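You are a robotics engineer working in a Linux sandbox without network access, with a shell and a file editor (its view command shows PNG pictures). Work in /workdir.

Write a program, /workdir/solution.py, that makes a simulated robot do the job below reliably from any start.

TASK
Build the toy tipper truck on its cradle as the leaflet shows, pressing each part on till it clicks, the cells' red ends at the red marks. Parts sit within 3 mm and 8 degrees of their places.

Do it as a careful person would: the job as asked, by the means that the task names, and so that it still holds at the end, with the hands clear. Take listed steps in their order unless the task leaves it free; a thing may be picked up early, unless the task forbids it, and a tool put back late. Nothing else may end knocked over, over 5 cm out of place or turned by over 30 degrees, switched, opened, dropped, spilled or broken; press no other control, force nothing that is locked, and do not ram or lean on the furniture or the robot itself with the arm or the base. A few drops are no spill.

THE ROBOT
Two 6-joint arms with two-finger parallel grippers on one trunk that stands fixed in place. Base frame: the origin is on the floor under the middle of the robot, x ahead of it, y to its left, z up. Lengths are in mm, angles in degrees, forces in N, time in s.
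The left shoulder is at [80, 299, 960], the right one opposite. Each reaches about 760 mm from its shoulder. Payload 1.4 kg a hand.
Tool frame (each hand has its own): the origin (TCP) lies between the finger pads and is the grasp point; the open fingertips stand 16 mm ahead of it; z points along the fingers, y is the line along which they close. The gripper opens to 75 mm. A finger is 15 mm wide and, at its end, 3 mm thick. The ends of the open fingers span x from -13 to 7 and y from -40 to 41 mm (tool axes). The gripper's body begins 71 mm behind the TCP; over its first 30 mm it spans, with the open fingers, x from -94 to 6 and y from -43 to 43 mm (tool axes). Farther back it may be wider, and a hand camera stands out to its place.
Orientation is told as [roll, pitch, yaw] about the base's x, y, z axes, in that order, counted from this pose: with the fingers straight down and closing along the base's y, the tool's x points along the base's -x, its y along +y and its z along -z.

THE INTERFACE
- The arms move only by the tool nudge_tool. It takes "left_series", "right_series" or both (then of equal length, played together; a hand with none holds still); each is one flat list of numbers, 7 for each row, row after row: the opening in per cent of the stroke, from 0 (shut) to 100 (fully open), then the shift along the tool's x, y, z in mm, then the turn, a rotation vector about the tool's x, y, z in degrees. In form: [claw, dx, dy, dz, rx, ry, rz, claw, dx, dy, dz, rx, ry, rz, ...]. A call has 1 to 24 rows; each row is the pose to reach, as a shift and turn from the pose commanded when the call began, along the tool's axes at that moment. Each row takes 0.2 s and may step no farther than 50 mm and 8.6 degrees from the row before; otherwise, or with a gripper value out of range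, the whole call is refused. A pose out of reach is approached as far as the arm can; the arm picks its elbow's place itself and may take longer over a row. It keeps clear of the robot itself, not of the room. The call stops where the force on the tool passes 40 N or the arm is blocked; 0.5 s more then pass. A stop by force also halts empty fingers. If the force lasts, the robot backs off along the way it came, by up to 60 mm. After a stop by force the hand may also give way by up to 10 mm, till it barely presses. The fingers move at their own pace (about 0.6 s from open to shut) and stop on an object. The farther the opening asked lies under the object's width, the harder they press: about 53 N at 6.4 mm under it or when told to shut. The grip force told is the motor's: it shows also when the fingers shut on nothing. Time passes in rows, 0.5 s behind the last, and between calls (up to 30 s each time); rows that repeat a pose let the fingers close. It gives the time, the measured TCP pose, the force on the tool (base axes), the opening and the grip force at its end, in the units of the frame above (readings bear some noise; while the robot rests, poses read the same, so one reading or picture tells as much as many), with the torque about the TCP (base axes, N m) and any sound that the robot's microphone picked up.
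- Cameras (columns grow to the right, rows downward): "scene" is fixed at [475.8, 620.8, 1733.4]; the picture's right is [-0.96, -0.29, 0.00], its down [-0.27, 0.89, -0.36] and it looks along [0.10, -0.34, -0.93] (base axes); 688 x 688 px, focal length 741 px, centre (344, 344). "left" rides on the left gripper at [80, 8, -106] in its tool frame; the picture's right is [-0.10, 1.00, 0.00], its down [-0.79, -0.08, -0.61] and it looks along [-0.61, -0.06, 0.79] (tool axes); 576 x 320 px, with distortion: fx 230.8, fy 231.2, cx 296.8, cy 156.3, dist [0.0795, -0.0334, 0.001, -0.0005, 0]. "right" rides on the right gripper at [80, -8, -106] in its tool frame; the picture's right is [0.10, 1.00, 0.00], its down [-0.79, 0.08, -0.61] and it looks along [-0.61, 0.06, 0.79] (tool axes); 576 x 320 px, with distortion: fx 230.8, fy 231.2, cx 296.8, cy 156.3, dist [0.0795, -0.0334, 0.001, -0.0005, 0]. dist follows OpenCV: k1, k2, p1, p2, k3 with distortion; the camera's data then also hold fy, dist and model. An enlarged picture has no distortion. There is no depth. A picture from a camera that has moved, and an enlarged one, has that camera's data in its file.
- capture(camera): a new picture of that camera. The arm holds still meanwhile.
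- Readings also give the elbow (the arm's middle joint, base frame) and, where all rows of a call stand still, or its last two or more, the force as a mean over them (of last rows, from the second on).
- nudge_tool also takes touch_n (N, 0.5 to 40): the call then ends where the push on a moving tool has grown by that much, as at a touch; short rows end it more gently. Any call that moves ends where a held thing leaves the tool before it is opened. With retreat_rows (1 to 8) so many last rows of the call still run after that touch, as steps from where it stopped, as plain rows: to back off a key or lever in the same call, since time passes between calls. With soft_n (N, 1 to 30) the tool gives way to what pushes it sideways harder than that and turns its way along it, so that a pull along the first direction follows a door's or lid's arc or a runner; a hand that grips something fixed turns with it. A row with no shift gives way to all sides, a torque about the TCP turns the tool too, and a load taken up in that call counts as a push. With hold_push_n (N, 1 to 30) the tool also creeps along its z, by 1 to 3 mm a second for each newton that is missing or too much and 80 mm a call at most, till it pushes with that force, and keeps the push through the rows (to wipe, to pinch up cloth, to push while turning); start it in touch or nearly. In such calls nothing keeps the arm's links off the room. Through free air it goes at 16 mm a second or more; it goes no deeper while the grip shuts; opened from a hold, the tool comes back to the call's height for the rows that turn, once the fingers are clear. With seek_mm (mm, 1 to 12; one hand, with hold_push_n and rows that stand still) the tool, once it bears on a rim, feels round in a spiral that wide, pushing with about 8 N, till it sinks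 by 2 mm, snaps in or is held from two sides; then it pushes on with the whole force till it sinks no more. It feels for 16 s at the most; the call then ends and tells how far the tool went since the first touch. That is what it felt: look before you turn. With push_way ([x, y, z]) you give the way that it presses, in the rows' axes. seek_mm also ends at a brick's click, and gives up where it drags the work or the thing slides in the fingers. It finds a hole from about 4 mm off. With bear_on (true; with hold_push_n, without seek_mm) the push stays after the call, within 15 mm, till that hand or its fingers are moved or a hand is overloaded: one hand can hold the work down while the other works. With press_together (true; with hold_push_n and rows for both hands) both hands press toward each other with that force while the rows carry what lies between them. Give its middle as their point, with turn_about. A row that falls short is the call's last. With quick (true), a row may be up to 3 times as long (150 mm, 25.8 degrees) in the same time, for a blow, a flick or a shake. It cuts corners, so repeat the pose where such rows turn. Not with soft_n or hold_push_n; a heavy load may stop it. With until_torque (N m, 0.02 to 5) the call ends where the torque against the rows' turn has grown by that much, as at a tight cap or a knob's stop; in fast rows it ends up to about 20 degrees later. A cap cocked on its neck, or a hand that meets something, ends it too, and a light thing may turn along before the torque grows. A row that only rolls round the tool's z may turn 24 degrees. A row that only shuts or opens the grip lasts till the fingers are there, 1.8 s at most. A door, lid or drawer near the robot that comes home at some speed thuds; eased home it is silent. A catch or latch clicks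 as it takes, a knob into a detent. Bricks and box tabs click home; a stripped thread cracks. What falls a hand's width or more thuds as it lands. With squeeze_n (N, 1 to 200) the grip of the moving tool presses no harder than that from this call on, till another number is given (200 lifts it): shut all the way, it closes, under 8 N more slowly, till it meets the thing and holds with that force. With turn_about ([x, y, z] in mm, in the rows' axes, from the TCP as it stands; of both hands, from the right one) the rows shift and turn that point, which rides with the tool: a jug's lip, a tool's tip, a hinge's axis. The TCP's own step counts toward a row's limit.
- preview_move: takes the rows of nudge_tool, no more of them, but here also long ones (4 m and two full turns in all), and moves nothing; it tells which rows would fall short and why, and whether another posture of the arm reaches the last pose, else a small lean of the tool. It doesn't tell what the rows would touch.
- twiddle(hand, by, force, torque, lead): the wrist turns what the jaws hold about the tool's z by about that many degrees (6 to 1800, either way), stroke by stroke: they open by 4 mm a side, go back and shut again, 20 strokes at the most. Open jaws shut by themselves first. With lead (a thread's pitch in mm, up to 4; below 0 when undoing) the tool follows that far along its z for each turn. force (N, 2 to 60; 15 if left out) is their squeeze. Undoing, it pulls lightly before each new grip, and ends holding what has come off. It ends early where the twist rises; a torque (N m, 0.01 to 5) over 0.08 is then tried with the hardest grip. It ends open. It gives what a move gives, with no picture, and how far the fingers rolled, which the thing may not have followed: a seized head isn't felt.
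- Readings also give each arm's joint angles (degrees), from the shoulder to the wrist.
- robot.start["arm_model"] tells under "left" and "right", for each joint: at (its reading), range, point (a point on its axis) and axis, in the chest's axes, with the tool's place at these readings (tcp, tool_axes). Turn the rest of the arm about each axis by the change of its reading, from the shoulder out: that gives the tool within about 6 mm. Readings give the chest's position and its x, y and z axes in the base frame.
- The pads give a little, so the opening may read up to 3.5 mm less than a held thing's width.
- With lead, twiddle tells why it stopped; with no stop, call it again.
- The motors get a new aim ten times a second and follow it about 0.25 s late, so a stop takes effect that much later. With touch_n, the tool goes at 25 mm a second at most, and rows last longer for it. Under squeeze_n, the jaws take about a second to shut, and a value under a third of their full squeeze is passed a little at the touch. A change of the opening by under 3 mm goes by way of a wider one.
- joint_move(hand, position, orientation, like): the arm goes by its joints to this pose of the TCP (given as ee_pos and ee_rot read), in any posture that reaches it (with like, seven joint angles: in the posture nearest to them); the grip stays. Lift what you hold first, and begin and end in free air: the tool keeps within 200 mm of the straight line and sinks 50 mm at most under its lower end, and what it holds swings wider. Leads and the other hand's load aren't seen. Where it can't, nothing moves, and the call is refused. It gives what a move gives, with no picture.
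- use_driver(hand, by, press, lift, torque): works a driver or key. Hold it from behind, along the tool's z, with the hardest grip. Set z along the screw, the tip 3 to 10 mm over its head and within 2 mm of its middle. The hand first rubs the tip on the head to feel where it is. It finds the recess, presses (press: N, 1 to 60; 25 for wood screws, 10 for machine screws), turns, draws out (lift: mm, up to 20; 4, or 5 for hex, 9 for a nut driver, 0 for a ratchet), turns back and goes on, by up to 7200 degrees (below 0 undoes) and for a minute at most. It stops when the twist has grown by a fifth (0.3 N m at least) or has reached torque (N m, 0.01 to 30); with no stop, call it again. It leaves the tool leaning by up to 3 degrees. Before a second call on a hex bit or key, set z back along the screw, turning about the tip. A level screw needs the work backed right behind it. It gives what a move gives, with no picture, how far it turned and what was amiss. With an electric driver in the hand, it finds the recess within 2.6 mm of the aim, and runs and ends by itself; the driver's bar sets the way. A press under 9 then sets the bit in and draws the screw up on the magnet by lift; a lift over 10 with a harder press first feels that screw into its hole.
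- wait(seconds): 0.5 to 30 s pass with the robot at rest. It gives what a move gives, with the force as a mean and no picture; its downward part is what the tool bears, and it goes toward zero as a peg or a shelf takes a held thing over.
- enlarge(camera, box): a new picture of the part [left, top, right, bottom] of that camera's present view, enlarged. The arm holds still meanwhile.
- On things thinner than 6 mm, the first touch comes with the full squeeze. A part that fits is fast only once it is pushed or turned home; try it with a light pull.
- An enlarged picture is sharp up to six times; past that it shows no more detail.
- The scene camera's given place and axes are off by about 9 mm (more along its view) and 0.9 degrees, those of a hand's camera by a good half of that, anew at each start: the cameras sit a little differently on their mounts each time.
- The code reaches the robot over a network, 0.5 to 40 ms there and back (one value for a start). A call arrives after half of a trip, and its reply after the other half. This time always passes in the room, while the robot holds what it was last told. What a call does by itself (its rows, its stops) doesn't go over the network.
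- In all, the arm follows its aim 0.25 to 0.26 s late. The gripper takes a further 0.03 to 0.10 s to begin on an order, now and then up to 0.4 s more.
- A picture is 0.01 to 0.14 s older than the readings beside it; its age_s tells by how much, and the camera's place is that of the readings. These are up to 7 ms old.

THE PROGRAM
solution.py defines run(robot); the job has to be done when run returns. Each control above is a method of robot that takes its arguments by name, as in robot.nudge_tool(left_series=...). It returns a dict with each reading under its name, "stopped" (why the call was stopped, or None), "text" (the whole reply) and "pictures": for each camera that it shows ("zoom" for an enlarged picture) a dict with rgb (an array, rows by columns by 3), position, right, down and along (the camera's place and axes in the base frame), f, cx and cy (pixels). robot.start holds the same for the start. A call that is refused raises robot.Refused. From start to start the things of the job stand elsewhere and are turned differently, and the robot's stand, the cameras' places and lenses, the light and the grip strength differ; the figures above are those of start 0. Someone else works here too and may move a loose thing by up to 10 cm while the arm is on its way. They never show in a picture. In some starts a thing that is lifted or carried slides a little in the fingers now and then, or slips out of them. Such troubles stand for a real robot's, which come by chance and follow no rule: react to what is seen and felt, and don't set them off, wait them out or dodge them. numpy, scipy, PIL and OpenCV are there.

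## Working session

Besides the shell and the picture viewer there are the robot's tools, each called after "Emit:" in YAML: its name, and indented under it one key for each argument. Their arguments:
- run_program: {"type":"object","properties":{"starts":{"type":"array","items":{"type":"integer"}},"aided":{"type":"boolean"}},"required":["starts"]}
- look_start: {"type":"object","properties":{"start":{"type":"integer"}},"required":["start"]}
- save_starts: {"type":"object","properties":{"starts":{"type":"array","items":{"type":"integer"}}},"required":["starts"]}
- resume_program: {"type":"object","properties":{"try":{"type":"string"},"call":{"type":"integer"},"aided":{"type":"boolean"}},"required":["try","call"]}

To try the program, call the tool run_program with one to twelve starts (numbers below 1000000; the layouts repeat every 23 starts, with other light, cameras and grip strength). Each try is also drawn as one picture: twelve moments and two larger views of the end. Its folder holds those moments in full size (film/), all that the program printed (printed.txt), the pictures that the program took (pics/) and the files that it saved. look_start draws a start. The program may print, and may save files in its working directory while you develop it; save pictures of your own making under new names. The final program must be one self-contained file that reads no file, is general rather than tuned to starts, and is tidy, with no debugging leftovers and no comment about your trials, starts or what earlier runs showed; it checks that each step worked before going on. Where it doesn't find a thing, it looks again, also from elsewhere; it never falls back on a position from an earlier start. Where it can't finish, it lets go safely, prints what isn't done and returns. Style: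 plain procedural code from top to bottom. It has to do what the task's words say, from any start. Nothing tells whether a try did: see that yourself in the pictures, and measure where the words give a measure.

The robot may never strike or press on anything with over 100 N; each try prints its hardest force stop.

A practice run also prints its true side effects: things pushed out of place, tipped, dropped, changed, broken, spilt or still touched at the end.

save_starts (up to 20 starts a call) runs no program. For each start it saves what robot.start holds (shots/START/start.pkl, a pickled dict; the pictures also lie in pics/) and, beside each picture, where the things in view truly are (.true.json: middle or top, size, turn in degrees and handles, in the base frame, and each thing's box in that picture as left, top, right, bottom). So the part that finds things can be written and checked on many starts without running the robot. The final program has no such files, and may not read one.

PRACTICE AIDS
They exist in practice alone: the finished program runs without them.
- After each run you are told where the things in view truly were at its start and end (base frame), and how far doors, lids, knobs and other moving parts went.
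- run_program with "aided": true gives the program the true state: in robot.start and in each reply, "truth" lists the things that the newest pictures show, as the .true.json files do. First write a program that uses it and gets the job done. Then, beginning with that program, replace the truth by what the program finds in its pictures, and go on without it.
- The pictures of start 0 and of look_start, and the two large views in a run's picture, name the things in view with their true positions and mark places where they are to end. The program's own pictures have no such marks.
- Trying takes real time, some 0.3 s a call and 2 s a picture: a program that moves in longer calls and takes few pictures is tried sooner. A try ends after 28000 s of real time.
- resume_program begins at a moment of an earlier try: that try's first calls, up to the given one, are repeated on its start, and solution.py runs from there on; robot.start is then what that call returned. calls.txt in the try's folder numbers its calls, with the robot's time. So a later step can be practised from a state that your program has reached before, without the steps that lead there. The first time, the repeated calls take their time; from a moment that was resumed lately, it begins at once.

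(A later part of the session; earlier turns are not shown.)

```bash
cd /workdir && wc -l src/*.py dev/x3.py dev/wrap.py dev/r.py dev/w1.py && cat src/0_head.py src/1_shapes.py src/2_parts.py
```

```text
   73 src/0_head.py
   99 src/1_shapes.py
  189 src/2_parts.py
  261 src/3_see.py
  187 src/4_arm.py
  125 src/5_look.py
  252 src/6_plan.py
  208 src/7_survey.py
  316 src/8_job.py
   62 src/9_run.py
   58 dev/x3.py
   65 dev/wrap.py
    1 dev/r.py
   38 dev/w1.py
 1934 total
"""Builds the toy tipper truck on its cradle with the left arm.

Lengths are in mm and angles in degrees. Places are told in the cradle's frame: the origin lies on the
table under the cradle's middle, x points to the truck's front, y to the leaflet and z up.
"""
import re
from contextlib import suppress
from itertools import product
from types import SimpleNamespace

import cv2
import numpy as np
from scipy.spatial import ConvexHull, cKDTree
from scipy.spatial.transform import Rotation

# ---------------------------------------------------------------- poses (4 x 4 matrices)


def shift(x=0.0, y=0.0, z=0.0):
    pose = np.eye(4)
    pose[:3, 3] = x, y, z
    return pose


def turn(x=0.0, y=0.0, z=0.0):
    pose = np.eye(4)
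    pose[:3, :3] = Rotation.from_euler("xyz", [x, y, z], degrees=True).as_matrix()
    return pose


def from_axes(origin, *axes):
    pose = shift(*origin)
    pose[:3, :3] = Rotation.from_matrix(np.transpose(axes)).as_matrix()
    return pose


def from_six(six):
    """Pose from a shift and a rotation vector."""
    pose = shift(*six[:3])
    pose[:3, :3] = cv2.Rodrigues(np.radians(np.array(six[3:], float)))[0]
    return pose


def to_six(pose):
    return np.concatenate([pose[..., :3, 3], Rotation.from_matrix(pose[..., :3, :3]).as_rotvec(degrees=True)], -1)


def inv(pose):
    return np.linalg.inv(pose)


def apply(pose, points):
    places = pose[:3, 3] if pose.ndim == 2 else pose[:, None, :3, 3]
    return np.asarray(points, float) @ np.swapaxes(pose[..., :3, :3], -1, -2) + places


def gap(goal, pose):
    """The shift and the turn that take a pose to a goal, along the axes that both are told in."""
    return np.concatenate([(goal - pose)[..., :3, 3], to_six(goal @ inv(pose))[..., 3:]], -1)


def heading(pose):
    return np.degrees(np.arctan2(pose[1, 0], pose[0, 0]))


def wrap(angle, period=360):
    return (angle + period / 2) % period - period / 2


def length(vector):
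    return np.linalg.norm(vector, axis=-1)


# ---------------------------------------------------------------- shapes: lists of convex solids


def box(x0, x1, y0, y1, z0, z1, bevel=0.0):
    cuts = bevel * (1 - np.eye(3)) if bevel else np.zeros((1, 3))
    return np.array([(x, y, z) for a, b, c in cuts for x in (x0 + a, x1 - a)
                     for y in (y0 + b, y1 - b) for z in (z0 + c, z1 - c)], float)


def prism(axis, a0, a1, outline):
    """An outline in the two other coordinates, drawn out along an axis."""
    return np.array([np.insert(np.array(p, float), axis, a) for a in (a0, a1) for p in outline])


def round_bar(axis, centre, *rings):
    """A solid of revolution; each ring is (place along the axis, radius)."""
    angles = np.arange(20) * np.pi / 10
    circle = np.c_[np.cos(angles), np.sin(angles)] * 1.008
    return np.vstack([np.insert(centre + r * circle, axis, a, 1) for a, r in rings])


def mirrored(*solids, by=(1, -1, 1)):
    return list(solids) + [s * by for s in solids]


def shape(solids):
    """Edges with the normals of their two faces, and the bounding planes of each solid."""
    ends, normals, planes, first = [], [], [], 0
    for points in solids:
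        hull = ConvexHull(points)
        for face, neighbours in enumerate(hull.neighbors):
            for corner, other in enumerate(neighbours):
                pair = hull.equations[[face, other], :3]
                if face < other and pair[0] @ pair[1] < 0.9999:
                    ends.append(np.delete(hull.simplices[face], corner) + first)
                    normals.append(pair)
        planes.append(np.unique(hull.equations.round(4), axis=0))
        first += len(points)
    return SimpleNamespace(solids=solids, corners=np.vstack(solids), ends=np.array(ends),
                           normals=np.array(normals), planes=planes)


def skin(solids, spacing):
    """Points about that far apart on the surfaces of solids."""
    points = []
    for solid in solids:
        for corners in solid[ConvexHull(solid).simplices]:
            steps = int(1.5 * length(corners - np.roll(corners, 1, 0)).max() / spacing) + 1
            a, b = np.triu_indices(steps + 1)
            points.append(np.c_[a, b - a, steps - b] @ corners / steps)
    points = np.vstack(list(solids) + points)
    return points[np.unique((points // spacing).astype(int), axis=0, return_index=True)[1]]


def distance(points, form, most):
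    """How far points lie outside a shape (below 0: inside), told up to a greatest distance."""
    result = np.full(points.shape[:-1], float(most))
    near = ((points > form.corners.min(0) - most) & (points < form.corners.max(0) + most)).all(-1)
    points, least = points[near], result[near]
    for solid, planes in zip(form.solids, form.planes):
        outside = length(np.maximum(solid.min(0) - points, points - solid.max(0)).clip(0))
        some = np.flatnonzero(outside <= least.clip(0))
        apart = (points[some] @ planes[:, :3].T + planes[:, 3]).max(1)
        least[some] = np.minimum(least[some], np.where(apart > 0, np.maximum(apart, outside[some]), apart))
    result[near] = least
    return result


def edge_points(form, eye, spacing):
    """Points on the creases and outlines that face the eye, and the directions of their edges."""
    a, b = form.corners[form.ends.T]
    front = np.einsum("eki,ei->ek", form.normals, eye - a) > 0
    crease = np.einsum("ei,ei->e", form.normals[:, 0], form.normals[:, 1]) < 0.9
    shown = np.flatnonzero((front[:, 0] != front[:, 1]) | (crease & front[:, 0]))
    span = length(np.cross(b - a, eye - a)) / length(eye - (a + b) / 2) ** 2
    count = np.minimum(span[shown] / spacing + shown * 0.618 % 1, 200).astype(int)
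    edges = np.repeat(shown, count)
    order = np.arange(len(edges)) - np.repeat(np.cumsum(count) - count, count)
    along = (b - a)[edges]
    return a[edges] + along * ((order + 0.5) / np.repeat(count, count))[:, None], along / length(along)[:, None]


def hidden(points, eye, form):
    """Which points a shape hides from the eye, all in the shape's frame."""
    result = np.zeros(len(points), bool)
    rays = eye - points
    for solid, planes in zip(form.solids, form.planes):
        middle = solid.mean(0)
        near = length(np.cross(rays, middle - points)) < length(solid - middle).max() * length(rays)
        near = np.flatnonzero(near & ~result)
        depth = points[near] @ planes[:, :3].T + planes[:, 3] + 0.08
        rate = rays[near] @ planes[:, :3].T
        cross = -depth / np.where(abs(rate) < 1e-9, 1e-9, rate)
        enter = np.where(rate <= -1e-9, cross, 0).max(1, initial=0)
        leave = np.where(rate > -1e-9, cross, 1).min(1, initial=1)
        result[near] = enter < leave
    return result


# ---------------------------------------------------------------- the things of the job


def cradle_solids():
    end_lip = prism(1, -20, 20, [(90.6, 40), (90.6, 43.6), (92.5, 45.8), (97.4, 45.8), (97.4, 40)])
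    side_lip = prism(0, -30.1, 30.1, [(28.1, 39.2), (28.1, 44.2), (29.6, 46.9), (33.2, 46.9), (33.2, 39.2)])
    block = box(-97.4, 97.4, -26, 26, -2, 40, 1)
    block[:, 2] = block[:, 2].clip(0)
    return ([block] + mirrored(end_lip, box(97.4, 119, -11.9, 11.9, 0, 2.8), by=(-1, 1, 1))
            + mirrored(side_lip, box(-30.1, 30.1, 25, 33.2, 0, 39.2)))


def bay_solids():
    """One half of the battery bay: an end wall with its red mark and contacts, a plus sign and ribs."""
    ribs = [prism(0, 15, 21.1, [(10.6 + s * 4.3, 3), (10.6 + s * 4.3, 9.8), (10.6 + s * 9.4, 15), (10.6 + s * 9.4, 3)])
            for s in (1, -1)]
    return [box(26, 29, -19.7, 19.7, 3, 20.8), box(25.9, 29.1, -17.6, -3.6, 20.8, 21.4),
            box(6, 13, -11.3, -9.9, 8.9, 9.1), box(8.8, 10.2, -14.1, -7.1, 8.9, 9.1)
            ] + mirrored(box(25.7, 26, 6.5, 14.7, 11.8, 20.1), *ribs)


def chassis_solids():
    def wall(x0, x1, notch0, notch1):
        return prism(1, 24, 27, [(x0, 3), (x0, 18 - 4 * notch0), (x0 + 2.5 * notch0, 18),
                                 (x1 - 2.5 * notch1, 18), (x1, 18 - 4 * notch1), (x1, 3)])

    def post(x, y, top):
        return [round_bar(2, (x, y), (3, 3.65), (top, 3.65)),
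                round_bar(2, (x, y), (top, 2.2), (top + 4.8, 2.2), (top + 6, 1))]

    def guide(x0, x1, y):
        return prism(0, x0, x1, [(y, 3), (y, 8), (y + 2, 11), (y + 2.5, 11), (y + 2.5, 3)])

    solids = [box(-90, 90, -26.8, 26.8, 0, 3), box(90, 96.1, -29, 29, 7, 16, 1)]
    solids += mirrored(box(87, 90, -24, 24, 3, 18), by=(-1, 1, 1))
    solids += mirrored(wall(-90, -64, 0, 1), wall(-60, -44, 1, 0), wall(42, 58, 0, 1), wall(62, 90, 1, 0),
                       box(-44, 42, 24, 27, 3, 11.8), box(-64, -60, 24, 27, 3, 8.2), box(58, 62, 24, 27, 3, 8.2),
                       guide(52, 57, 15.5), guide(63, 68, 15.5), guide(-74.3, -67, 13.7), guide(-57.2, -52, 13.7),
                       box(-11, 31.8, 6.9, 14.3, 3, 8.9), *post(-23, 19, 28))
    solids += post(-82, 0, 28) + post(46, 0, 18) + post(80, 0, 18)
    return solids + [solid + [10.5, 0, 0] for solid in mirrored(*bay_solids(), by=(-1, -1, 1))]


def axle_solids():
    return [box(-7.9, 7.9, -15, 15, 0, 14, 1.2), round_bar(1, (0, 7), (-38.6, 1.45), (38.6, 1.45))]


def gearbox_solids():
    motor = round_bar(0, (0, 13.5), (10, 9.2), (35, 9.2))
    motor[:, 2] = motor[:, 2].clip(6.6, 20.4)
    return [box(-13, 10, -13, 13, 0, 23.2, 1.2), box(10, 24.2, -10.8, 10.8, 0, 2.8), motor,
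            round_bar(1, (0, 7), (-13.3, 4.1), (13.3, 4.1)), round_bar(1, (0, 7), (-38.6, 1.45), (38.6, 1.45))]


def cell_solids():
    return [round_bar(0, (0, 0), (x0, r), (x1, r)) for x0, x1, r in ((-25, 12, 6.96), (12, 23.4, 6.96), (23.4, 25, 2.45))]


def cover_solids():
    tongue = prism(0, -25, 25, [(21.2, 17.4), (21.2, 0), (21.7, 0), (23.5, 3), (23.5, 17.4)])
    return [box(-29, 29, -27, 27, 17.4, 19.7)] + mirrored(box(-29, 29, 23.5, 27, 4.8, 17.4), tongue)


def wheel_solids():
    """The hole is in the face toward +y; the other face shows a rim and a hub."""
    return [round_bar(1, (0, 0), (-y0, r), (y1, r))
            for y0, y1, r in ((7.87, 7.87, 21.8), (7.97, 7.97, 12.92), (8.1, 0, 11), (8.2, 0, 4.3), (0, 8.1, 2.7))]


def cab_solids():
    body = prism(1, -26, 26, [(-24, 6.1), (-24, 49.9), (15.2, 49.9), (23, 25.8), (23, 6.1)])
    window = prism(1, 26, 26.2, [(-17, 29.1), (-17, 44.9), (12, 44.9), (17, 29.1)])
    windscreen = prism(1, -22, 22, [(22, 28.8), (16.5, 45.8), (16.7, 45.8), (22.2, 28.8)])
    peg = round_bar(2, (-5, 0), (49.9, 2.4), (54.8, 2.4), (55.8, 1.4))
    return [body, peg, windscreen, box(23, 23.3, -11, 11, 9.8, 21.8)] + mirrored(window, box(-24, 23, 23.5, 26, 0, 6.1))


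def bed_solids():
    side = prism(1, 25.9, 29, [(-61, 9.4), (-61, 26), (43, 41.8), (61, 41.8), (61, 9.4)])
    return [box(-61, 61, -29, 29, 6.6, 9.4), box(58.1, 61, -25.9, 25.9, 9.4, 41.8),
            box(-61, -58.1, -25.9, 25.9, 9.4, 26)] + mirrored(side)


def beacon_solids():
    return [round_bar(2, (0, 0), (0, 8), (11.8, 8), (15.8, 6.5))]


def finger_solids(width):
    tip = [(6.5, -0.1, 16), (6.5, 2.9, 16), (-6.5, -0.1, 14.5), (-6.5, 2.4, 14.5)]
    knee = [(6.9, 0.8, -11.3), (6.9, 7.45, -11.3), (-29.1, 0.8, -11.3), (-29.1, 3.8, -11.3)]
    root = [(7, 3.15, -49.2), (7, 23.25, -49.2), (-62.3, 3.15, -49.2), (-62.3, 6.2, -49.2)]
    return mirrored(*(np.array(ring) + [0, width / 2, 0] for ring in (tip + knee, knee + root)))


def carriage_solids(width):
    return mirrored(box(-65, 7.5, width / 2 + 2, width / 2 + 27, -70, -49))


def kind(solids, spots, rest=0.0, period=360):
    """spots: coloured points, the first one over the origin. rest: the origin's height as the thing
    lies ready. period: the turn about z after which it looks the same."""
    form = shape(solids)
    low, high = form.corners.min(0), form.corners.max(0)
    return SimpleNamespace(form=form, skin=skin(solids, 5), spots=spots, rest=rest, period=period,
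                           low=low, high=high, middle=(low + high) / 2)


def patch(colour, xs, ys, *zs):
    return [(colour, (x, y, z)) for x in xs for y in ys for z in zs]


KINDS = dict(
    cradle=kind(cradle_solids(), patch("cream", (0, -85, 85), (0, -18, 18), 40), period=180),
    chassis=kind(chassis_solids(), patch("dark", (0, -78, -45, 70), (0, -16, 16), 10)
                 + patch("light", (93,), (-22, -8, 8, 22), 16)),
    axle=kind(axle_solids(), patch("light", (0, -4, 4), (0, -10, 10), 14), period=180),
    gearbox=kind(gearbox_solids(), patch("dark", (0, -7), (0, -7, 7), 23) + patch("light", (16, 22), (-2, 2), 20)),
    cell=kind(cell_solids(), patch("green", (0, -10, -18), (0,), 4) + patch("red", (17, 20), (0,), 4), rest=12.5),
    cover=kind(cover_solids(), patch("white", (0, -23, 23), (0, -21, 21), 20), period=180),
    wheel=kind(wheel_solids(), patch("black", (0,), (0, -3, 3), 21) + patch("black", (-14, 14), (-3, 3), 16)
               + patch("yellow", (-6, 6), (-8, 8), -3, 3), rest=27.5),
    cab=kind(cab_solids(), patch("yellow", (0, -18, 10), (0, -20, 20), 50) + patch("dark", (20,), (-12, 0, 12), 38)
             + patch("yellow", (-24,), (-12, 0, 12), 38)),
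    bed=kind(bed_solids(), patch("red", (0, -50, 50), (0, -20, 20), 22)),
    beacon=kind(beacon_solids(), patch("orange", (0, -4, 4), (0, -4, 4), 12), period=1),
    holder=kind([box(-48, 48, -32, 32, 0, 5.5)], []),
)
PARTS = ["chassis", "axle", "gearbox"] + 2 * ["cell"] + ["cover"] + 4 * ["wheel"] + ["cab", "bed", "beacon"]

# How things may come to lie when they fall, as turns about x and y, and the axes that the round ones have.
UPRIGHT = (0, 0)
LIES = dict(axle=[(0, 90)], gearbox=[(0, -90), (0, 180)], cover=[(0, 90), (90, 0), (0, 180)],
            wheel=[(90, 0), (-90, 0)], cab=[(0, -90), (0, 99), (90, 0), (-90, 0), (0, 180)],
            bed=[(0, 90), (90, 0), (-90, 0), (0, 171)], beacon=[(0, 90), (0, 180)])
AXES = dict(cell=0, wheel=1, beacon=2)

# Where they can be held however they lie: the axis that the fingers close along, the width and the place.
HANDLES = dict(chassis=[(1, 54, (0, 0, 8))], axle=[(1, 30, (0, 0, 7))], cell=[(1, 14, (0, 0, 0))],
               gearbox=[(1, 26, (-1, 0, 8)), (1, 26, (-1, 0, 15))], wheel=[(0, 44, (0, 0, 0)), (1, 16, (0, 0, 12))],
               cover=[(1, 54, (0, 0, 11)), (0, 58, (0, 0, 17))], cab=[(1, 52, (-2, 0, 28)), (0, 47, (0, 0, 18))],
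               bed=[(1, 58, (20, 0, 20)), (0, 3, (59.5, 0, 36))], beacon=[(1, 16, (0, 0, 7))])

# Ranges of hue, saturation and value, in pictures that are balanced to give the cradle its own colour.
CRADLE_COLOUR = np.array([220, 215, 160])
COLOURS = dict(cream=(25, 95, 0.1, 0.6, 0.4, 1), yellow=(32, 62, 0.45, 1, 0.25, 1), orange=(8, 38, 0.5, 1, 0.35, 1),
               red=(-25, 14, 0.4, 1, 0.2, 1), green=(95, 175, 0.25, 1, 0.12, 1), white=(-60, 300, 0, 0.25, 0.55, 1),
               light=(-60, 300, 0, 0.26, 0.48, 1), dark=(-60, 300, 0, 0.15, 0, 0.45), black=(-60, 300, 0, 0.2, 0, 0.28))


def lying(name, lie):
    """The pose of a thing that lies in this way on the table, with its middle over the origin."""
    pose = turn(*lie) @ shift(*-KINDS[name].middle)
    return shift(z=-apply(pose, KINDS[name].form.corners)[:, 2].min()) @ pose


def lie_of(thing):
    return max([UPRIGHT] + LIES.get(thing.name, []), key=lambda lie: turn(*lie)[2, :3] @ thing.pose[2, :3])


def better_lies(name, lie):
    """The ways to lie that are nearer to upright than this one, the nearest first."""
    return [other for other in [UPRIGHT] + LIES.get(name, []) if turn(*other)[2, 2] > turn(*lie)[2, 2] + 0.5]


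def fallen(name):
    """A kind with spots that tell it however it lies: each may show any of its colours."""
    result = SimpleNamespace(**vars(KINDS[name]))
    if name != "cell":
        colours = " ".join(sorted({colour for colour, _ in result.spots}))
        some = np.random.default_rng(0).permutation(result.skin)[:40]
        result.spots = [(colours, result.middle + 0.8 * (spot - result.middle)) for spot in [result.middle, *some]]
    return result


def on_end(name, pose):
    """Whether it is a round thing whose axis stands upright."""
    return name in AXES and abs(pose[2, AXES[name]]) > 0.97


def spun(name, angle):
    """A turn about a round thing's own axis."""
    return from_six(angle * np.eye(6)[3 + AXES.get(name, 0)])


def freedom(name, shifts, turns):
    """A spread along and about a thing's own axes; a round one's spin can't be seen."""
    return [shifts] * 3 + [turns * (axis != AXES.get(name)) for axis in range(3)]
```

```bash
cd /workdir && cat src/3_see.py src/4_arm.py
```

```text
# ---------------------------------------------------------------- fitting shapes to pictures

BINS = 12


def find_edges(rgb):
    """Sub-pixel edge points of a picture, the angles of their normals and their strengths."""
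    image = cv2.GaussianBlur(rgb.astype(np.float32), (0, 0), 1.0)
    gx, gy = (cv2.Sobel(image, -1, dx, 1 - dx) / 8 for dx in (1, 0))
    xx, xy, yy = (cv2.GaussianBlur(m.mean(2), (0, 0), 0.6) for m in (gx * gx, gx * gy, gy * gy))
    angle = np.arctan2(2 * xy, xx - yy) / 2
    strength = np.sqrt(np.hypot(xx - yy, 2 * xy))
    floor = np.maximum(2.2 * np.percentile(strength, 40), 0.5 + 0.007 * image.mean(2))
    rows, cols = np.indices(strength.shape, np.float32)
    nx, ny = np.cos(angle), np.sin(angle)
    ahead, behind = (cv2.remap(strength, cols + s * nx, rows + s * ny, cv2.INTER_LINEAR) for s in (1, -1))
    ridge = (strength > floor) & (strength > ahead) & (strength >= behind)
    ridge[:2] = ridge[-2:] = ridge[:, :2] = ridge[:, -2:] = False
    off = (ahead - behind)[ridge] / (2 * (2 * strength - ahead - behind)[ridge])
    places = np.c_[cols[ridge] + off * nx[ridge], rows[ridge] + off * ny[ridge]] + 0.5
    return places, angle[ridge], (strength / floor)[ridge]


def edge_keys(pixels, angles):
    return np.c_[pixels, 4 * np.cos(2 * angles), 4 * np.sin(2 * angles)]


def make_view(picture, balance=1):
    places, angles, strengths = find_edges(picture["rgb"])
    return SimpleNamespace(rgb=picture["rgb"], size=np.array(picture["rgb"].shape[1::-1]), f=picture["f"],
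                           centre=np.array([picture["cx"], picture["cy"]]),
                           pose=from_axes(*(picture[k] for k in ("position", "right", "down", "along"))),
                           places=places, angles=angles, strengths=strengths,
                           tree=cKDTree(edge_keys(places, angles)), balance=balance, blockers=[], maps={})


def project(view, points):
    local = apply(inv(view.pose), points)
    return view.centre + view.f * local[..., :2] / np.maximum(local[..., 2:], 1)


def cells_of(view, pixels):
    """Rows and columns of pixels; those outside the picture fall on its rim."""
    return tuple(pixels[..., k].clip(0, view.size[k] - 1).astype(int) for k in (1, 0))


def colour_map(view, colour):
    """Which pixels show a colour, or any of several."""
    if colour not in view.maps:
        balanced = (view.rgb / 255 * view.balance).clip(0, 1).astype(np.float32)
        hsv = cv2.cvtColor(cv2.GaussianBlur(balanced, (0, 0), 0.8), cv2.COLOR_RGB2HSV)
        hsv[..., 0] = (hsv[..., 0] + 60) % 360 - 60
        hsv[..., 1] *= np.minimum(hsv[..., 2] / 0.33, 1)
        mask = np.any([((hsv >= COLOURS[one][::2]) & (hsv <= np.add(COLOURS[one][1::2], 0.001))).all(2)
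                       for one in colour.split()], 0)
        mask[[0, -1]] = mask[:, [0, -1]] = False
        view.maps[colour] = mask
    return view.maps[colour]


def shows(view, colour, points):
    return colour_map(view, colour)[cells_of(view, project(view, points))]


def edge_map(view, width):
    """For each direction, how much nearer each pixel is to such an edge than its surroundings are."""
    if width not in view.maps:
        layers = []
        for k in range(BINS):
            near = abs(wrap(view.angles - k * np.pi / BINS, np.pi)) < 0.27
            layer = 0
            for least in (1, 3):
                free = np.ones(view.rgb.shape[:2], np.uint8)
                free[cells_of(view, view.places[near & (view.strengths > least)])] = 0
                distance = np.minimum(cv2.distanceTransform(free, cv2.DIST_L2, 3), 10 * width)
                layer = layer + np.exp(-0.5 * (distance / width) ** 2) / 2
            layer -= 0.7 * cv2.blur(layer, (int(8 * width) + 9,) * 2)
            layer[[0, -1]] = layer[:, [0, -1]] = 0
            layers.append(layer)
        view.maps[width] = np.array(layers)
    return view.maps[width]


def in_sight(view, points, blockers):
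    """The numbers of the points that lie in the picture and behind none of the blockers."""
    pixels = project(view, points)
    keep = np.flatnonzero(((pixels > 3) & (pixels < view.size - 3)).all(1))
    for form, place in blockers:
        keep = keep[~hidden(apply(inv(place), points[keep]), apply(inv(place), view.pose[:3, 3]), form)]
    return keep


def visible_edges(form, pose, view):
    """Points about 4 pixels apart on the edges that a view shows, and their directions (shape's frame)."""
    points, along = edge_points(form, apply(inv(pose), view.pose[:3, 3]), 4 / view.f)
    keep = in_sight(view, apply(pose, points), view.blockers + [(form, pose)])
    return points[keep], along[keep]


def image_edges(view, points, along):
    """Pixels of edge points and the angles of their edges' normals in the picture."""
    pixels = project(view, points)
    tangent = project(view, points + 0.1 * along) - pixels
    return pixels, np.arctan2(tangent[..., 0], -tangent[..., 1])


def match_edges(view, pixels, angles):
    """For each edge point: its normal, the miss along it to the nearest like edge of the picture, and how
    far off that edge is. An edge of the picture counts only for the nearest of two that run side by side."""
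    normals = np.c_[np.cos(angles), np.sin(angles)]
    keys = edge_keys(pixels, angles)
    apart, index = view.tree.query(keys)
    miss = ((view.places[index] - pixels) * normals).sum(1)
    hits = pixels + normals * miss[:, None]
    rivals = cKDTree(keys).query(edge_keys(hits, angles), k=4)[1].clip(0, len(keys) - 1)
    offset = hits[:, None] - pixels[rivals]
    across = abs((offset * normals[rivals]).sum(2))
    beside = (length(offset) ** 2 - across ** 2 < 7) & (abs(np.cos(angles[rivals] - angles[:, None])) > 0.95)
    taken = (beside & (across + 0.3 < abs(miss)[:, None])).any(1)
    return normals, miss, np.where(taken, 99, apart)


def pixel_rates(view, place, state, points):
    pixels = project(view, apply(place(state), points))
    return np.stack([(project(view, apply(place(state + 0.01 * e), points)) - pixels) / 0.01
                     for e in np.eye(len(state))], -1)


def direction_bins(angles):
    return np.rint(angles * BINS / np.pi).astype(int) % BINS


def search(place, count, sights):
    """The best states of a swarm that narrows down on maps of the pictures' edges."""
    rng, start, seen = np.random.default_rng(0), np.zeros(count), []
    pose = place(start)
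    for form, view in sights:
        points, along = visible_edges(form, pose, view)
        some = rng.permutation(len(points))[:350]
        pixels, angles = image_edges(view, apply(pose, points[some]), along[some] @ pose[:3, :3].T)
        seen.append((view, pixels, pixel_rates(view, place, start, points[some]), direction_bins(angles)))
    rates = np.vstack([s[2] for s in seen]).reshape(-1, count)
    if len(rates) < 20:
        return []
    sensitivity = rates.T @ rates / len(rates)
    swarm = rng.normal(size=(3000, count)) * 1.2
    for width in [w for w in (8, 5, 3) if w ** 2 < np.trace(sensitivity)] + [2, 1.3]:
        score = -1.5 * (swarm ** 2).sum(1)
        for view, pixels, rate, bins in seen:
            moved = pixels + (swarm @ rate.reshape(-1, count).T).reshape(len(swarm), -1, 2)
            score += edge_map(view, width)[(bins, *cells_of(view, moved))].sum(1)
        best = swarm[np.argsort(-score)[:100]]
        spread = np.linalg.cholesky(np.linalg.inv(sensitivity / (0.5 * width) ** 2 + 4 * np.eye(count)))
        swarm = np.vstack([best, np.repeat(best, 12, 0) + rng.normal(size=(1200, count)) @ spread.T])
    chosen = []
    for state in best:
        if all((state - other) @ sensitivity @ (state - other) > 4 for other in chosen):
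            chosen.append(state)
    return chosen[:3]


def refine(place, state, sights):
    """Least squares on the distances to the pictures' edges."""
    for widths in ((2.5, 2, 1.5, 1.2), (1.2, 1, 0.8, 0.8, 0.8)):
        seen = [(view, *visible_edges(form, place(state), view)) for form, view in sights]
        for width in widths:
            information, pull, found, pose = np.eye(len(state)), -state, np.zeros(0), place(state)
            for view, points, along in (s for s in seen if len(s[1]) > 4):
                pixels, angles = image_edges(view, apply(pose, points), along @ pose[:3, :3].T)
                normals, miss, apart = match_edges(view, pixels, angles)
                rates = np.einsum("ni,nik->nk", normals, pixel_rates(view, place, state, points))
                scale = view.f / length(apply(pose, points) - view.pose[:3, 3])
                width_here = width * np.maximum(1, 0.4 * scale)
                fits = (apart < 2 + 2 * width_here) / (1 + (miss / width_here) ** 2) ** 2
                weight = fits / (0.6 + (0.6 * scale) ** 2)
                information += (rates.T * weight) @ rates
                pull = pull + rates.T @ (weight * miss)
                found = np.r_[found, fits * (apart < 2 + width_here)]
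            state = state + np.linalg.solve(information, pull)
    return SimpleNamespace(pose=place(state), state=state, information=information, count=len(found),
                           share=(found.sum() - 0.5 * state @ state) / max(len(found), 30))


def fit(sights, pose, spread, pivot=None):
    """Fit one pose to pairs of a shape and a view. spread: how far it may be off along and about the pivot's axes,
    as six figures or as the columns of a matrix. The result's share tells how much of its edges is there."""
    pivot = pose if pivot is None else pivot
    axes = spread if np.ndim(spread) == 2 else np.diag(spread)[:, np.array(spread) > 0]
    rest = inv(pivot) @ pose

    def place(state):
        return pivot @ from_six(axes @ state) @ rest

    starts = [np.zeros(axes.shape[1])] + search(place, axes.shape[1], sights)
    return max((refine(place, state, sights) for state in starts), key=lambda result: result.share)


def facing_spots(view, sort, pose):
    """The colours and places (in its frame) of those spots of a thing that it doesn't hide from the view."""
    colours, spots = (np.array(column) for column in zip(*sort.spots))
    eye = apply(inv(pose), view.pose[:3, 3])
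    facing = ~hidden(spots + 6 * eye / length(eye), eye, sort.form)
    return colours[facing], spots[facing]


def colour_share(view, sort, pose):
    """How many of a thing's coloured spots show, less how much of its main colour lies all round it."""
    colours, spots = facing_spots(view, sort, pose)
    spots = apply(pose, spots)
    shown = [shows(view, colours[k], spots[k]) for k in in_sight(view, spots, view.blockers)]
    outline = cv2.convexHull(project(view, apply(pose, sort.form.corners)).astype(np.float32))[:, 0]
    outward = outline - outline.mean(0)
    around = outline + outward / length(outward)[:, None] * 5 * view.f / length((pose - view.pose)[:3, 3])
    main_colour = colour_map(view, sort.spots[0][0])
    return np.sum(shown) / max(len(shown), 1) - 0.5 * main_colour[cells_of(view, around)].mean()


def detect(view, sort, candidates, count):
    """The likeliest poses of a sort of thing by colours and edges. candidates: turns, each with places to try."""
    scores, poses = [], []
    for turned, places in (candidate for candidate in candidates if len(candidate[1])):
        spots = zip(*facing_spots(view, sort, shift(*places.mean(0)) @ turned))
        shown = np.mean([shows(view, colour, places + apply(turned, spot)) for colour, spot in spots], 0)
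        places, shown = places[shown > 0.62], shown[shown > 0.62]
        if not len(places):
            continue
        eye = apply(inv(shift(*places.mean(0)) @ turned), view.pose[:3, 3])
        points, along = edge_points(sort.form, eye, 1.5 / length(eye))
        some = np.random.default_rng(0).permutation(len(points))[:250]
        some = some[~hidden(points[some], eye, sort.form)][:90]
        pixels, angles = image_edges(view, places[:, None] + apply(turned, points[some]), along[some] @ turned[:3, :3].T)
        near = edge_map(view, max(2, round(1.8 * view.f / length(eye))))
        score = near[(direction_bins(angles), *cells_of(view, pixels))].mean(1) + 0.7 * shown
        scores += list(np.sort(score)[-60:])
        poses += [shift(*place) @ turned for place in places[np.argsort(score)[-60:]]]
    poses, chosen = np.reshape(poses, (-1, 4, 4))[np.argsort(scores)[::-1]], []
    while len(poses) and len(chosen) < count:
        chosen.append(poses[0])
        apart = length(apply(poses - poses[0], [sort.middle])[:, 0])
        poses = poses[(apart > 14) | (length(gap(poses, poses[0])[:, 3:]) > 50)]
    return chosen


def detect_upright(view, name, places, count):
    """The likeliest poses of a kind of thing that stands upright near any of these places, with their scores."""
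    sort = KINDS[name]
    places = places[shows(view, sort.spots[0][0], places + sort.spots[0][1])]
    poses = detect(view, sort, [(turn(z=angle), places) for angle in np.arange(0, sort.period, 7.5)], 5 + 2 * count)
    fits = [fit([(sort.form, view)], pose, (3, 3, 0, 0, 0, 5 * (sort.period > 1))) for pose in poses]
    return best_apart([(f.share + colour_share(view, sort, f.pose), f.pose) for f in fits])[:count]


def best_apart(results, least=13):
    """Scored poses from the best down, without those that lie at the place of a better one."""
    chosen = []
    for score, pose in sorted(results, key=lambda result: -result[0]):
        if all(length((pose - other)[:2, 3]) >= least for _, other in chosen):
            chosen.append((score, pose))
    return chosen


# ---------------------------------------------------------------- the arm

JOINTS = [0, 1, 3, 4, 5, 6]
STIFFNESS = np.array([80, 80, 80, 10, 10, 10])  # N m for each radian
SLIDING = np.array([0.2, 0.95, 0.7, 0.55, 0.33, 0.3])  # how far friction holds a moving joint behind its command
STICKING = np.array([0.3, 1.2, 1.25, 0.9, 0.5, 0.45])  # and a resting one
STROKE = 75
DOWN = np.array([0.0, 0, -1])


class Trouble(Exception):
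    """A step went otherwise than it should."""


def make_arm(start, side):
    model = start["arm_model"][side]
    chest = np.subtract(start[side + "_ee_pos"], model["tcp"])
    points, axes = np.array(model["point"])[JOINTS] + chest, np.array(model["axis"])[JOINTS]
    axes /= length(axes)[:, None]
    twists = np.zeros((6, 4, 4))
    twists[:, :3, :3], twists[:, :3, 3] = np.cross(np.eye(3), axes[:, None]), np.cross(points, axes)
    return SimpleNamespace(points=points, axes=axes, twists=twists, at=np.array(model["at"])[JOINTS],
                           limits=np.array(model["range"])[JOINTS].T,
                           tool=from_axes(model["tcp"] + chest, *model["tool_axes"]))


def forward(arm, joints):
    """Tool poses in the base frame for joint angles, and how the tool shifts and turns with each joint."""
    angles = np.radians(joints - arm.at)[..., None, None]
    links = np.eye(4) + np.sin(angles) * arm.twists + (1 - np.cos(angles)) * (arm.twists @ arm.twists)
    for k in range(1, 6):
        links[..., k, :, :] = links[..., k - 1, :, :] @ links[..., k, :, :]
    poses = links[..., 5, :, :] @ arm.tool
    axes, points = ((links[..., :3, :3] @ v[..., None])[..., 0] for v in (arm.axes, arm.points))
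    levers = poses[..., None, :3, 3] - points - links[..., :3, 3]
    return poses, np.swapaxes(np.concatenate([np.radians(np.cross(axes, levers)), axes], -1), -1, -2)


def solve(arm, goals, joints):
    """Joint angles for tool poses in the base frame, and how far they keep from the joints' ends."""
    weights = np.array([1, 1, 1, 3, 3, 3])
    joints = np.broadcast_to(joints, goals.shape[:-2] + (6,))
    for _ in range(22):
        poses, rates = forward(arm, joints)
        miss, rates = gap(goals, poses) * weights, rates * weights[:, None]
        if length(miss).max() < 0.01:
            break
        across = np.swapaxes(rates, -1, -2)
        step = np.linalg.solve(across @ rates + 0.02 * np.eye(6), across @ miss[..., None])[..., 0]
        joints = joints + step * np.minimum(1, 30 / abs(step).max(-1, keepdims=True).clip(1e-9))
        joints[..., 2], joints[..., 5] = joints[..., 2].clip(18), wrap(joints[..., 5])
    room = np.minimum(joints - arm.limits[0] - [0, 0, 20, 0, 8, 0], arm.limits[1] - [0, 0, 0, 0, 8, 0] - joints)
    return joints, np.where(length(miss) < 0.1, room.min(-1), -99)


def tool_pose(job, joints=None, errors=None):
    """Where the tool truly is. errors: of the six joint readings, of the base's pose and of the tool's."""
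    errors = job.errors if errors is None else errors
    read = forward(job.arm, (job.joints if joints is None else joints) + errors[:6])[0]
    return from_six(errors[6:12]) @ job.base @ read @ from_six(errors[12:])


def reach(job, goals, near=None):
    """The joint readings at which the tool truly has these poses, and the room left in the joints."""
    goals = inv(from_six(job.errors[6:12]) @ job.base) @ goals @ inv(from_six(job.errors[12:]))
    if near is None:
        near = np.tile([0.0, 40, 70, 40, 90, 0], goals.shape[:-2] + (1,))
        outward = goals[..., :3, 3] - 150 * goals[..., :3, 2] - job.arm.points[0]
        near[..., 0] = -np.degrees(np.arctan2(outward[..., 1], outward[..., 0]))
    joints, room = solve(job.arm, goals, near)
    return joints - job.errors[:6], room


def take_readings(job, reply):
    read = shift(*reply["left_ee_pos"]) @ turn(*reply["left_ee_rot"]) @ turn(y=180)
    joints = np.array(reply["left_joint angles"])[JOINTS]
    job.joints = solve(job.arm, read, joints)[0] if abs(joints[2] - 14) > 8 else joints
    job.width, job.reply = reply["left_width"], reply
    job.force = job.base[:3, :3] @ reply.get("left_mean force", reply["left_wrist_force"])


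def send(job, commands, touching=False, **options):
    """Play joint commands as rows, with more rows put in where the steps are long."""
    rows = []
    for last, command in zip([job.command] + list(commands), commands):
        step = to_six(inv(forward(job.arm, last)[0]) @ forward(job.arm, command)[0])
        count = int(max(length(step[:3]) / 35, length(step[3:]) / 6.5, abs(command - last).max() / 6)) + 1
        rows += list(np.linspace(last, command, count + 1)[1:].clip(job.arm.limits[0] + 1, job.arm.limits[1] - 1))
    for first in range(0, len(rows), 20):
        part = np.array(rows[first:first + 20])
        steps = to_six(inv(forward(job.arm, job.command)[0]) @ forward(job.arm, part)[0])
        series = np.c_[np.full(len(part), np.clip(100 * job.opening / STROKE, 0, 100)), steps]
        take_readings(job, job.robot.nudge_tool(left_series=series.ravel().tolist(), **options))
        job.command = part[-1]
        check_reply(job, touching)


def listen(job, reply):
    """Keep track of whether the part in work has clicked home, and of whether it came off again."""
    for sound in re.findall(r"\b(snap|pop)\b", reply["text"]):
        job.clicked = sound == "snap"


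def check_reply(job, touching=False):
    """A lost part is trouble, and so is a stop, unless the hand was meant to touch something."""
    listen(job, job.reply)
    if job.reply["stopped"]:
        job.command = job.joints
    if job.held and ("left the tool" in str(job.reply["stopped"]) or job.width < job.held_width / 3):
        thing, job.held = job.held, None
        thing.pose, thing.lost = tool_pose(job) @ job.in_hand, True
        raise Trouble(f"the {thing.name} left the fingers")
    if job.reply["stopped"] and not touching:
        raise Trouble(job.reply["stopped"])


def jump(job, joints):
    """Go to joint angles through free air. Afterwards the commanded pose is known exactly."""
    pose = forward(job.arm, joints)[0] @ turn(y=180)
    angles = Rotation.from_matrix(pose[:3, :3]).as_euler("xyz", degrees=True)
    try:
        take_readings(job, job.robot.joint_move(hand="left", position=pose[:3, 3].tolist(), orientation=angles.tolist(),
                                                like=np.insert(joints, 2, 0).tolist()))
    except job.robot.Refused:
        return send(job, [joints])
    job.command = joints
    check_reply(job)


def leads(job, path):
    """How far the commands must run ahead of a path for the joints to follow it in spite of friction."""
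    lead, result = (job.command - job.joints).clip(-STICKING, STICKING), []
    turned = job.joints
    for joints in path:
        moving = abs(joints - turned) > 0.04
        lead = np.where(moving, np.sign(joints - turned) * SLIDING, lead)
        turned = np.where(moving, joints, turned)
        result.append(lead)
    return np.array(result)


def follow(job, path, **options):
    send(job, path + leads(job, path), **options)


def line(job, start, goal, near, step):
    """Joint angles along the straight way from one tool pose to another, as far as it lies within reach."""
    way = to_six(inv(start) @ goal)
    count = int(max(length(way[:3]), 4 * length(way[3:])) / step) + 1
    joints, room = reach(job, np.array([start @ from_six(way * (k + 1) / count) for k in range(count)]), near)
    if room[-1] < -3.5:
        raise Trouble("the hand can't reach there")
    return joints[room >= -3.5]


def glide(job, goal):
    follow(job, line(job, tool_pose(job), goal, job.joints, 10))


def settle(job, goal, way, across, along):
    """Come to a pose along a way, anew and with a corrected lead till it is met that well across and along it.
    Joints that would stick take a run-up first. Gives the lead of the commands over the joints."""
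    path = line(job, shift(*-way * [12, 12, 26]) @ goal, goal, job.joints, 7)
    motion = path[-1] - path[0]
    sense = np.where(abs(motion) > 0.1, np.sign(motion), 1)
    run_up = path[0] - sense * (2.4 * STICKING - abs(motion)).clip(0)
    lead = 0.8 * SLIDING * sense
    for gain, leeway in ((0.6, 1), (0.4, 1.2), (0.3, 1.4), (0.3, 1.8), (0.3, 2.2), (0, 1)):
        send(job, np.vstack([path[0], run_up, run_up, path[0], path]) + lead)
        miss = gap(goal, tool_pose(job))[:3]
        if length(np.cross(miss, way)) < across * leeway and abs(miss @ way) < along * leeway:
            break
        lead = lead + gain * (path[-1] - job.joints).clip(-STICKING, STICKING)
    return lead


def jaws(job, opening, **options):
    job.opening = opening
    send(job, [job.command], **options)


def push_lead(job, joints, force):
    """How far the commands must run ahead of the soft joints for the tool to push with a force."""
    rates = np.degrees(forward(job.arm, joints)[1][:3]) / 1000
    return np.degrees(rates.T @ job.base[:3, :3].T @ force / STIFFNESS)
```

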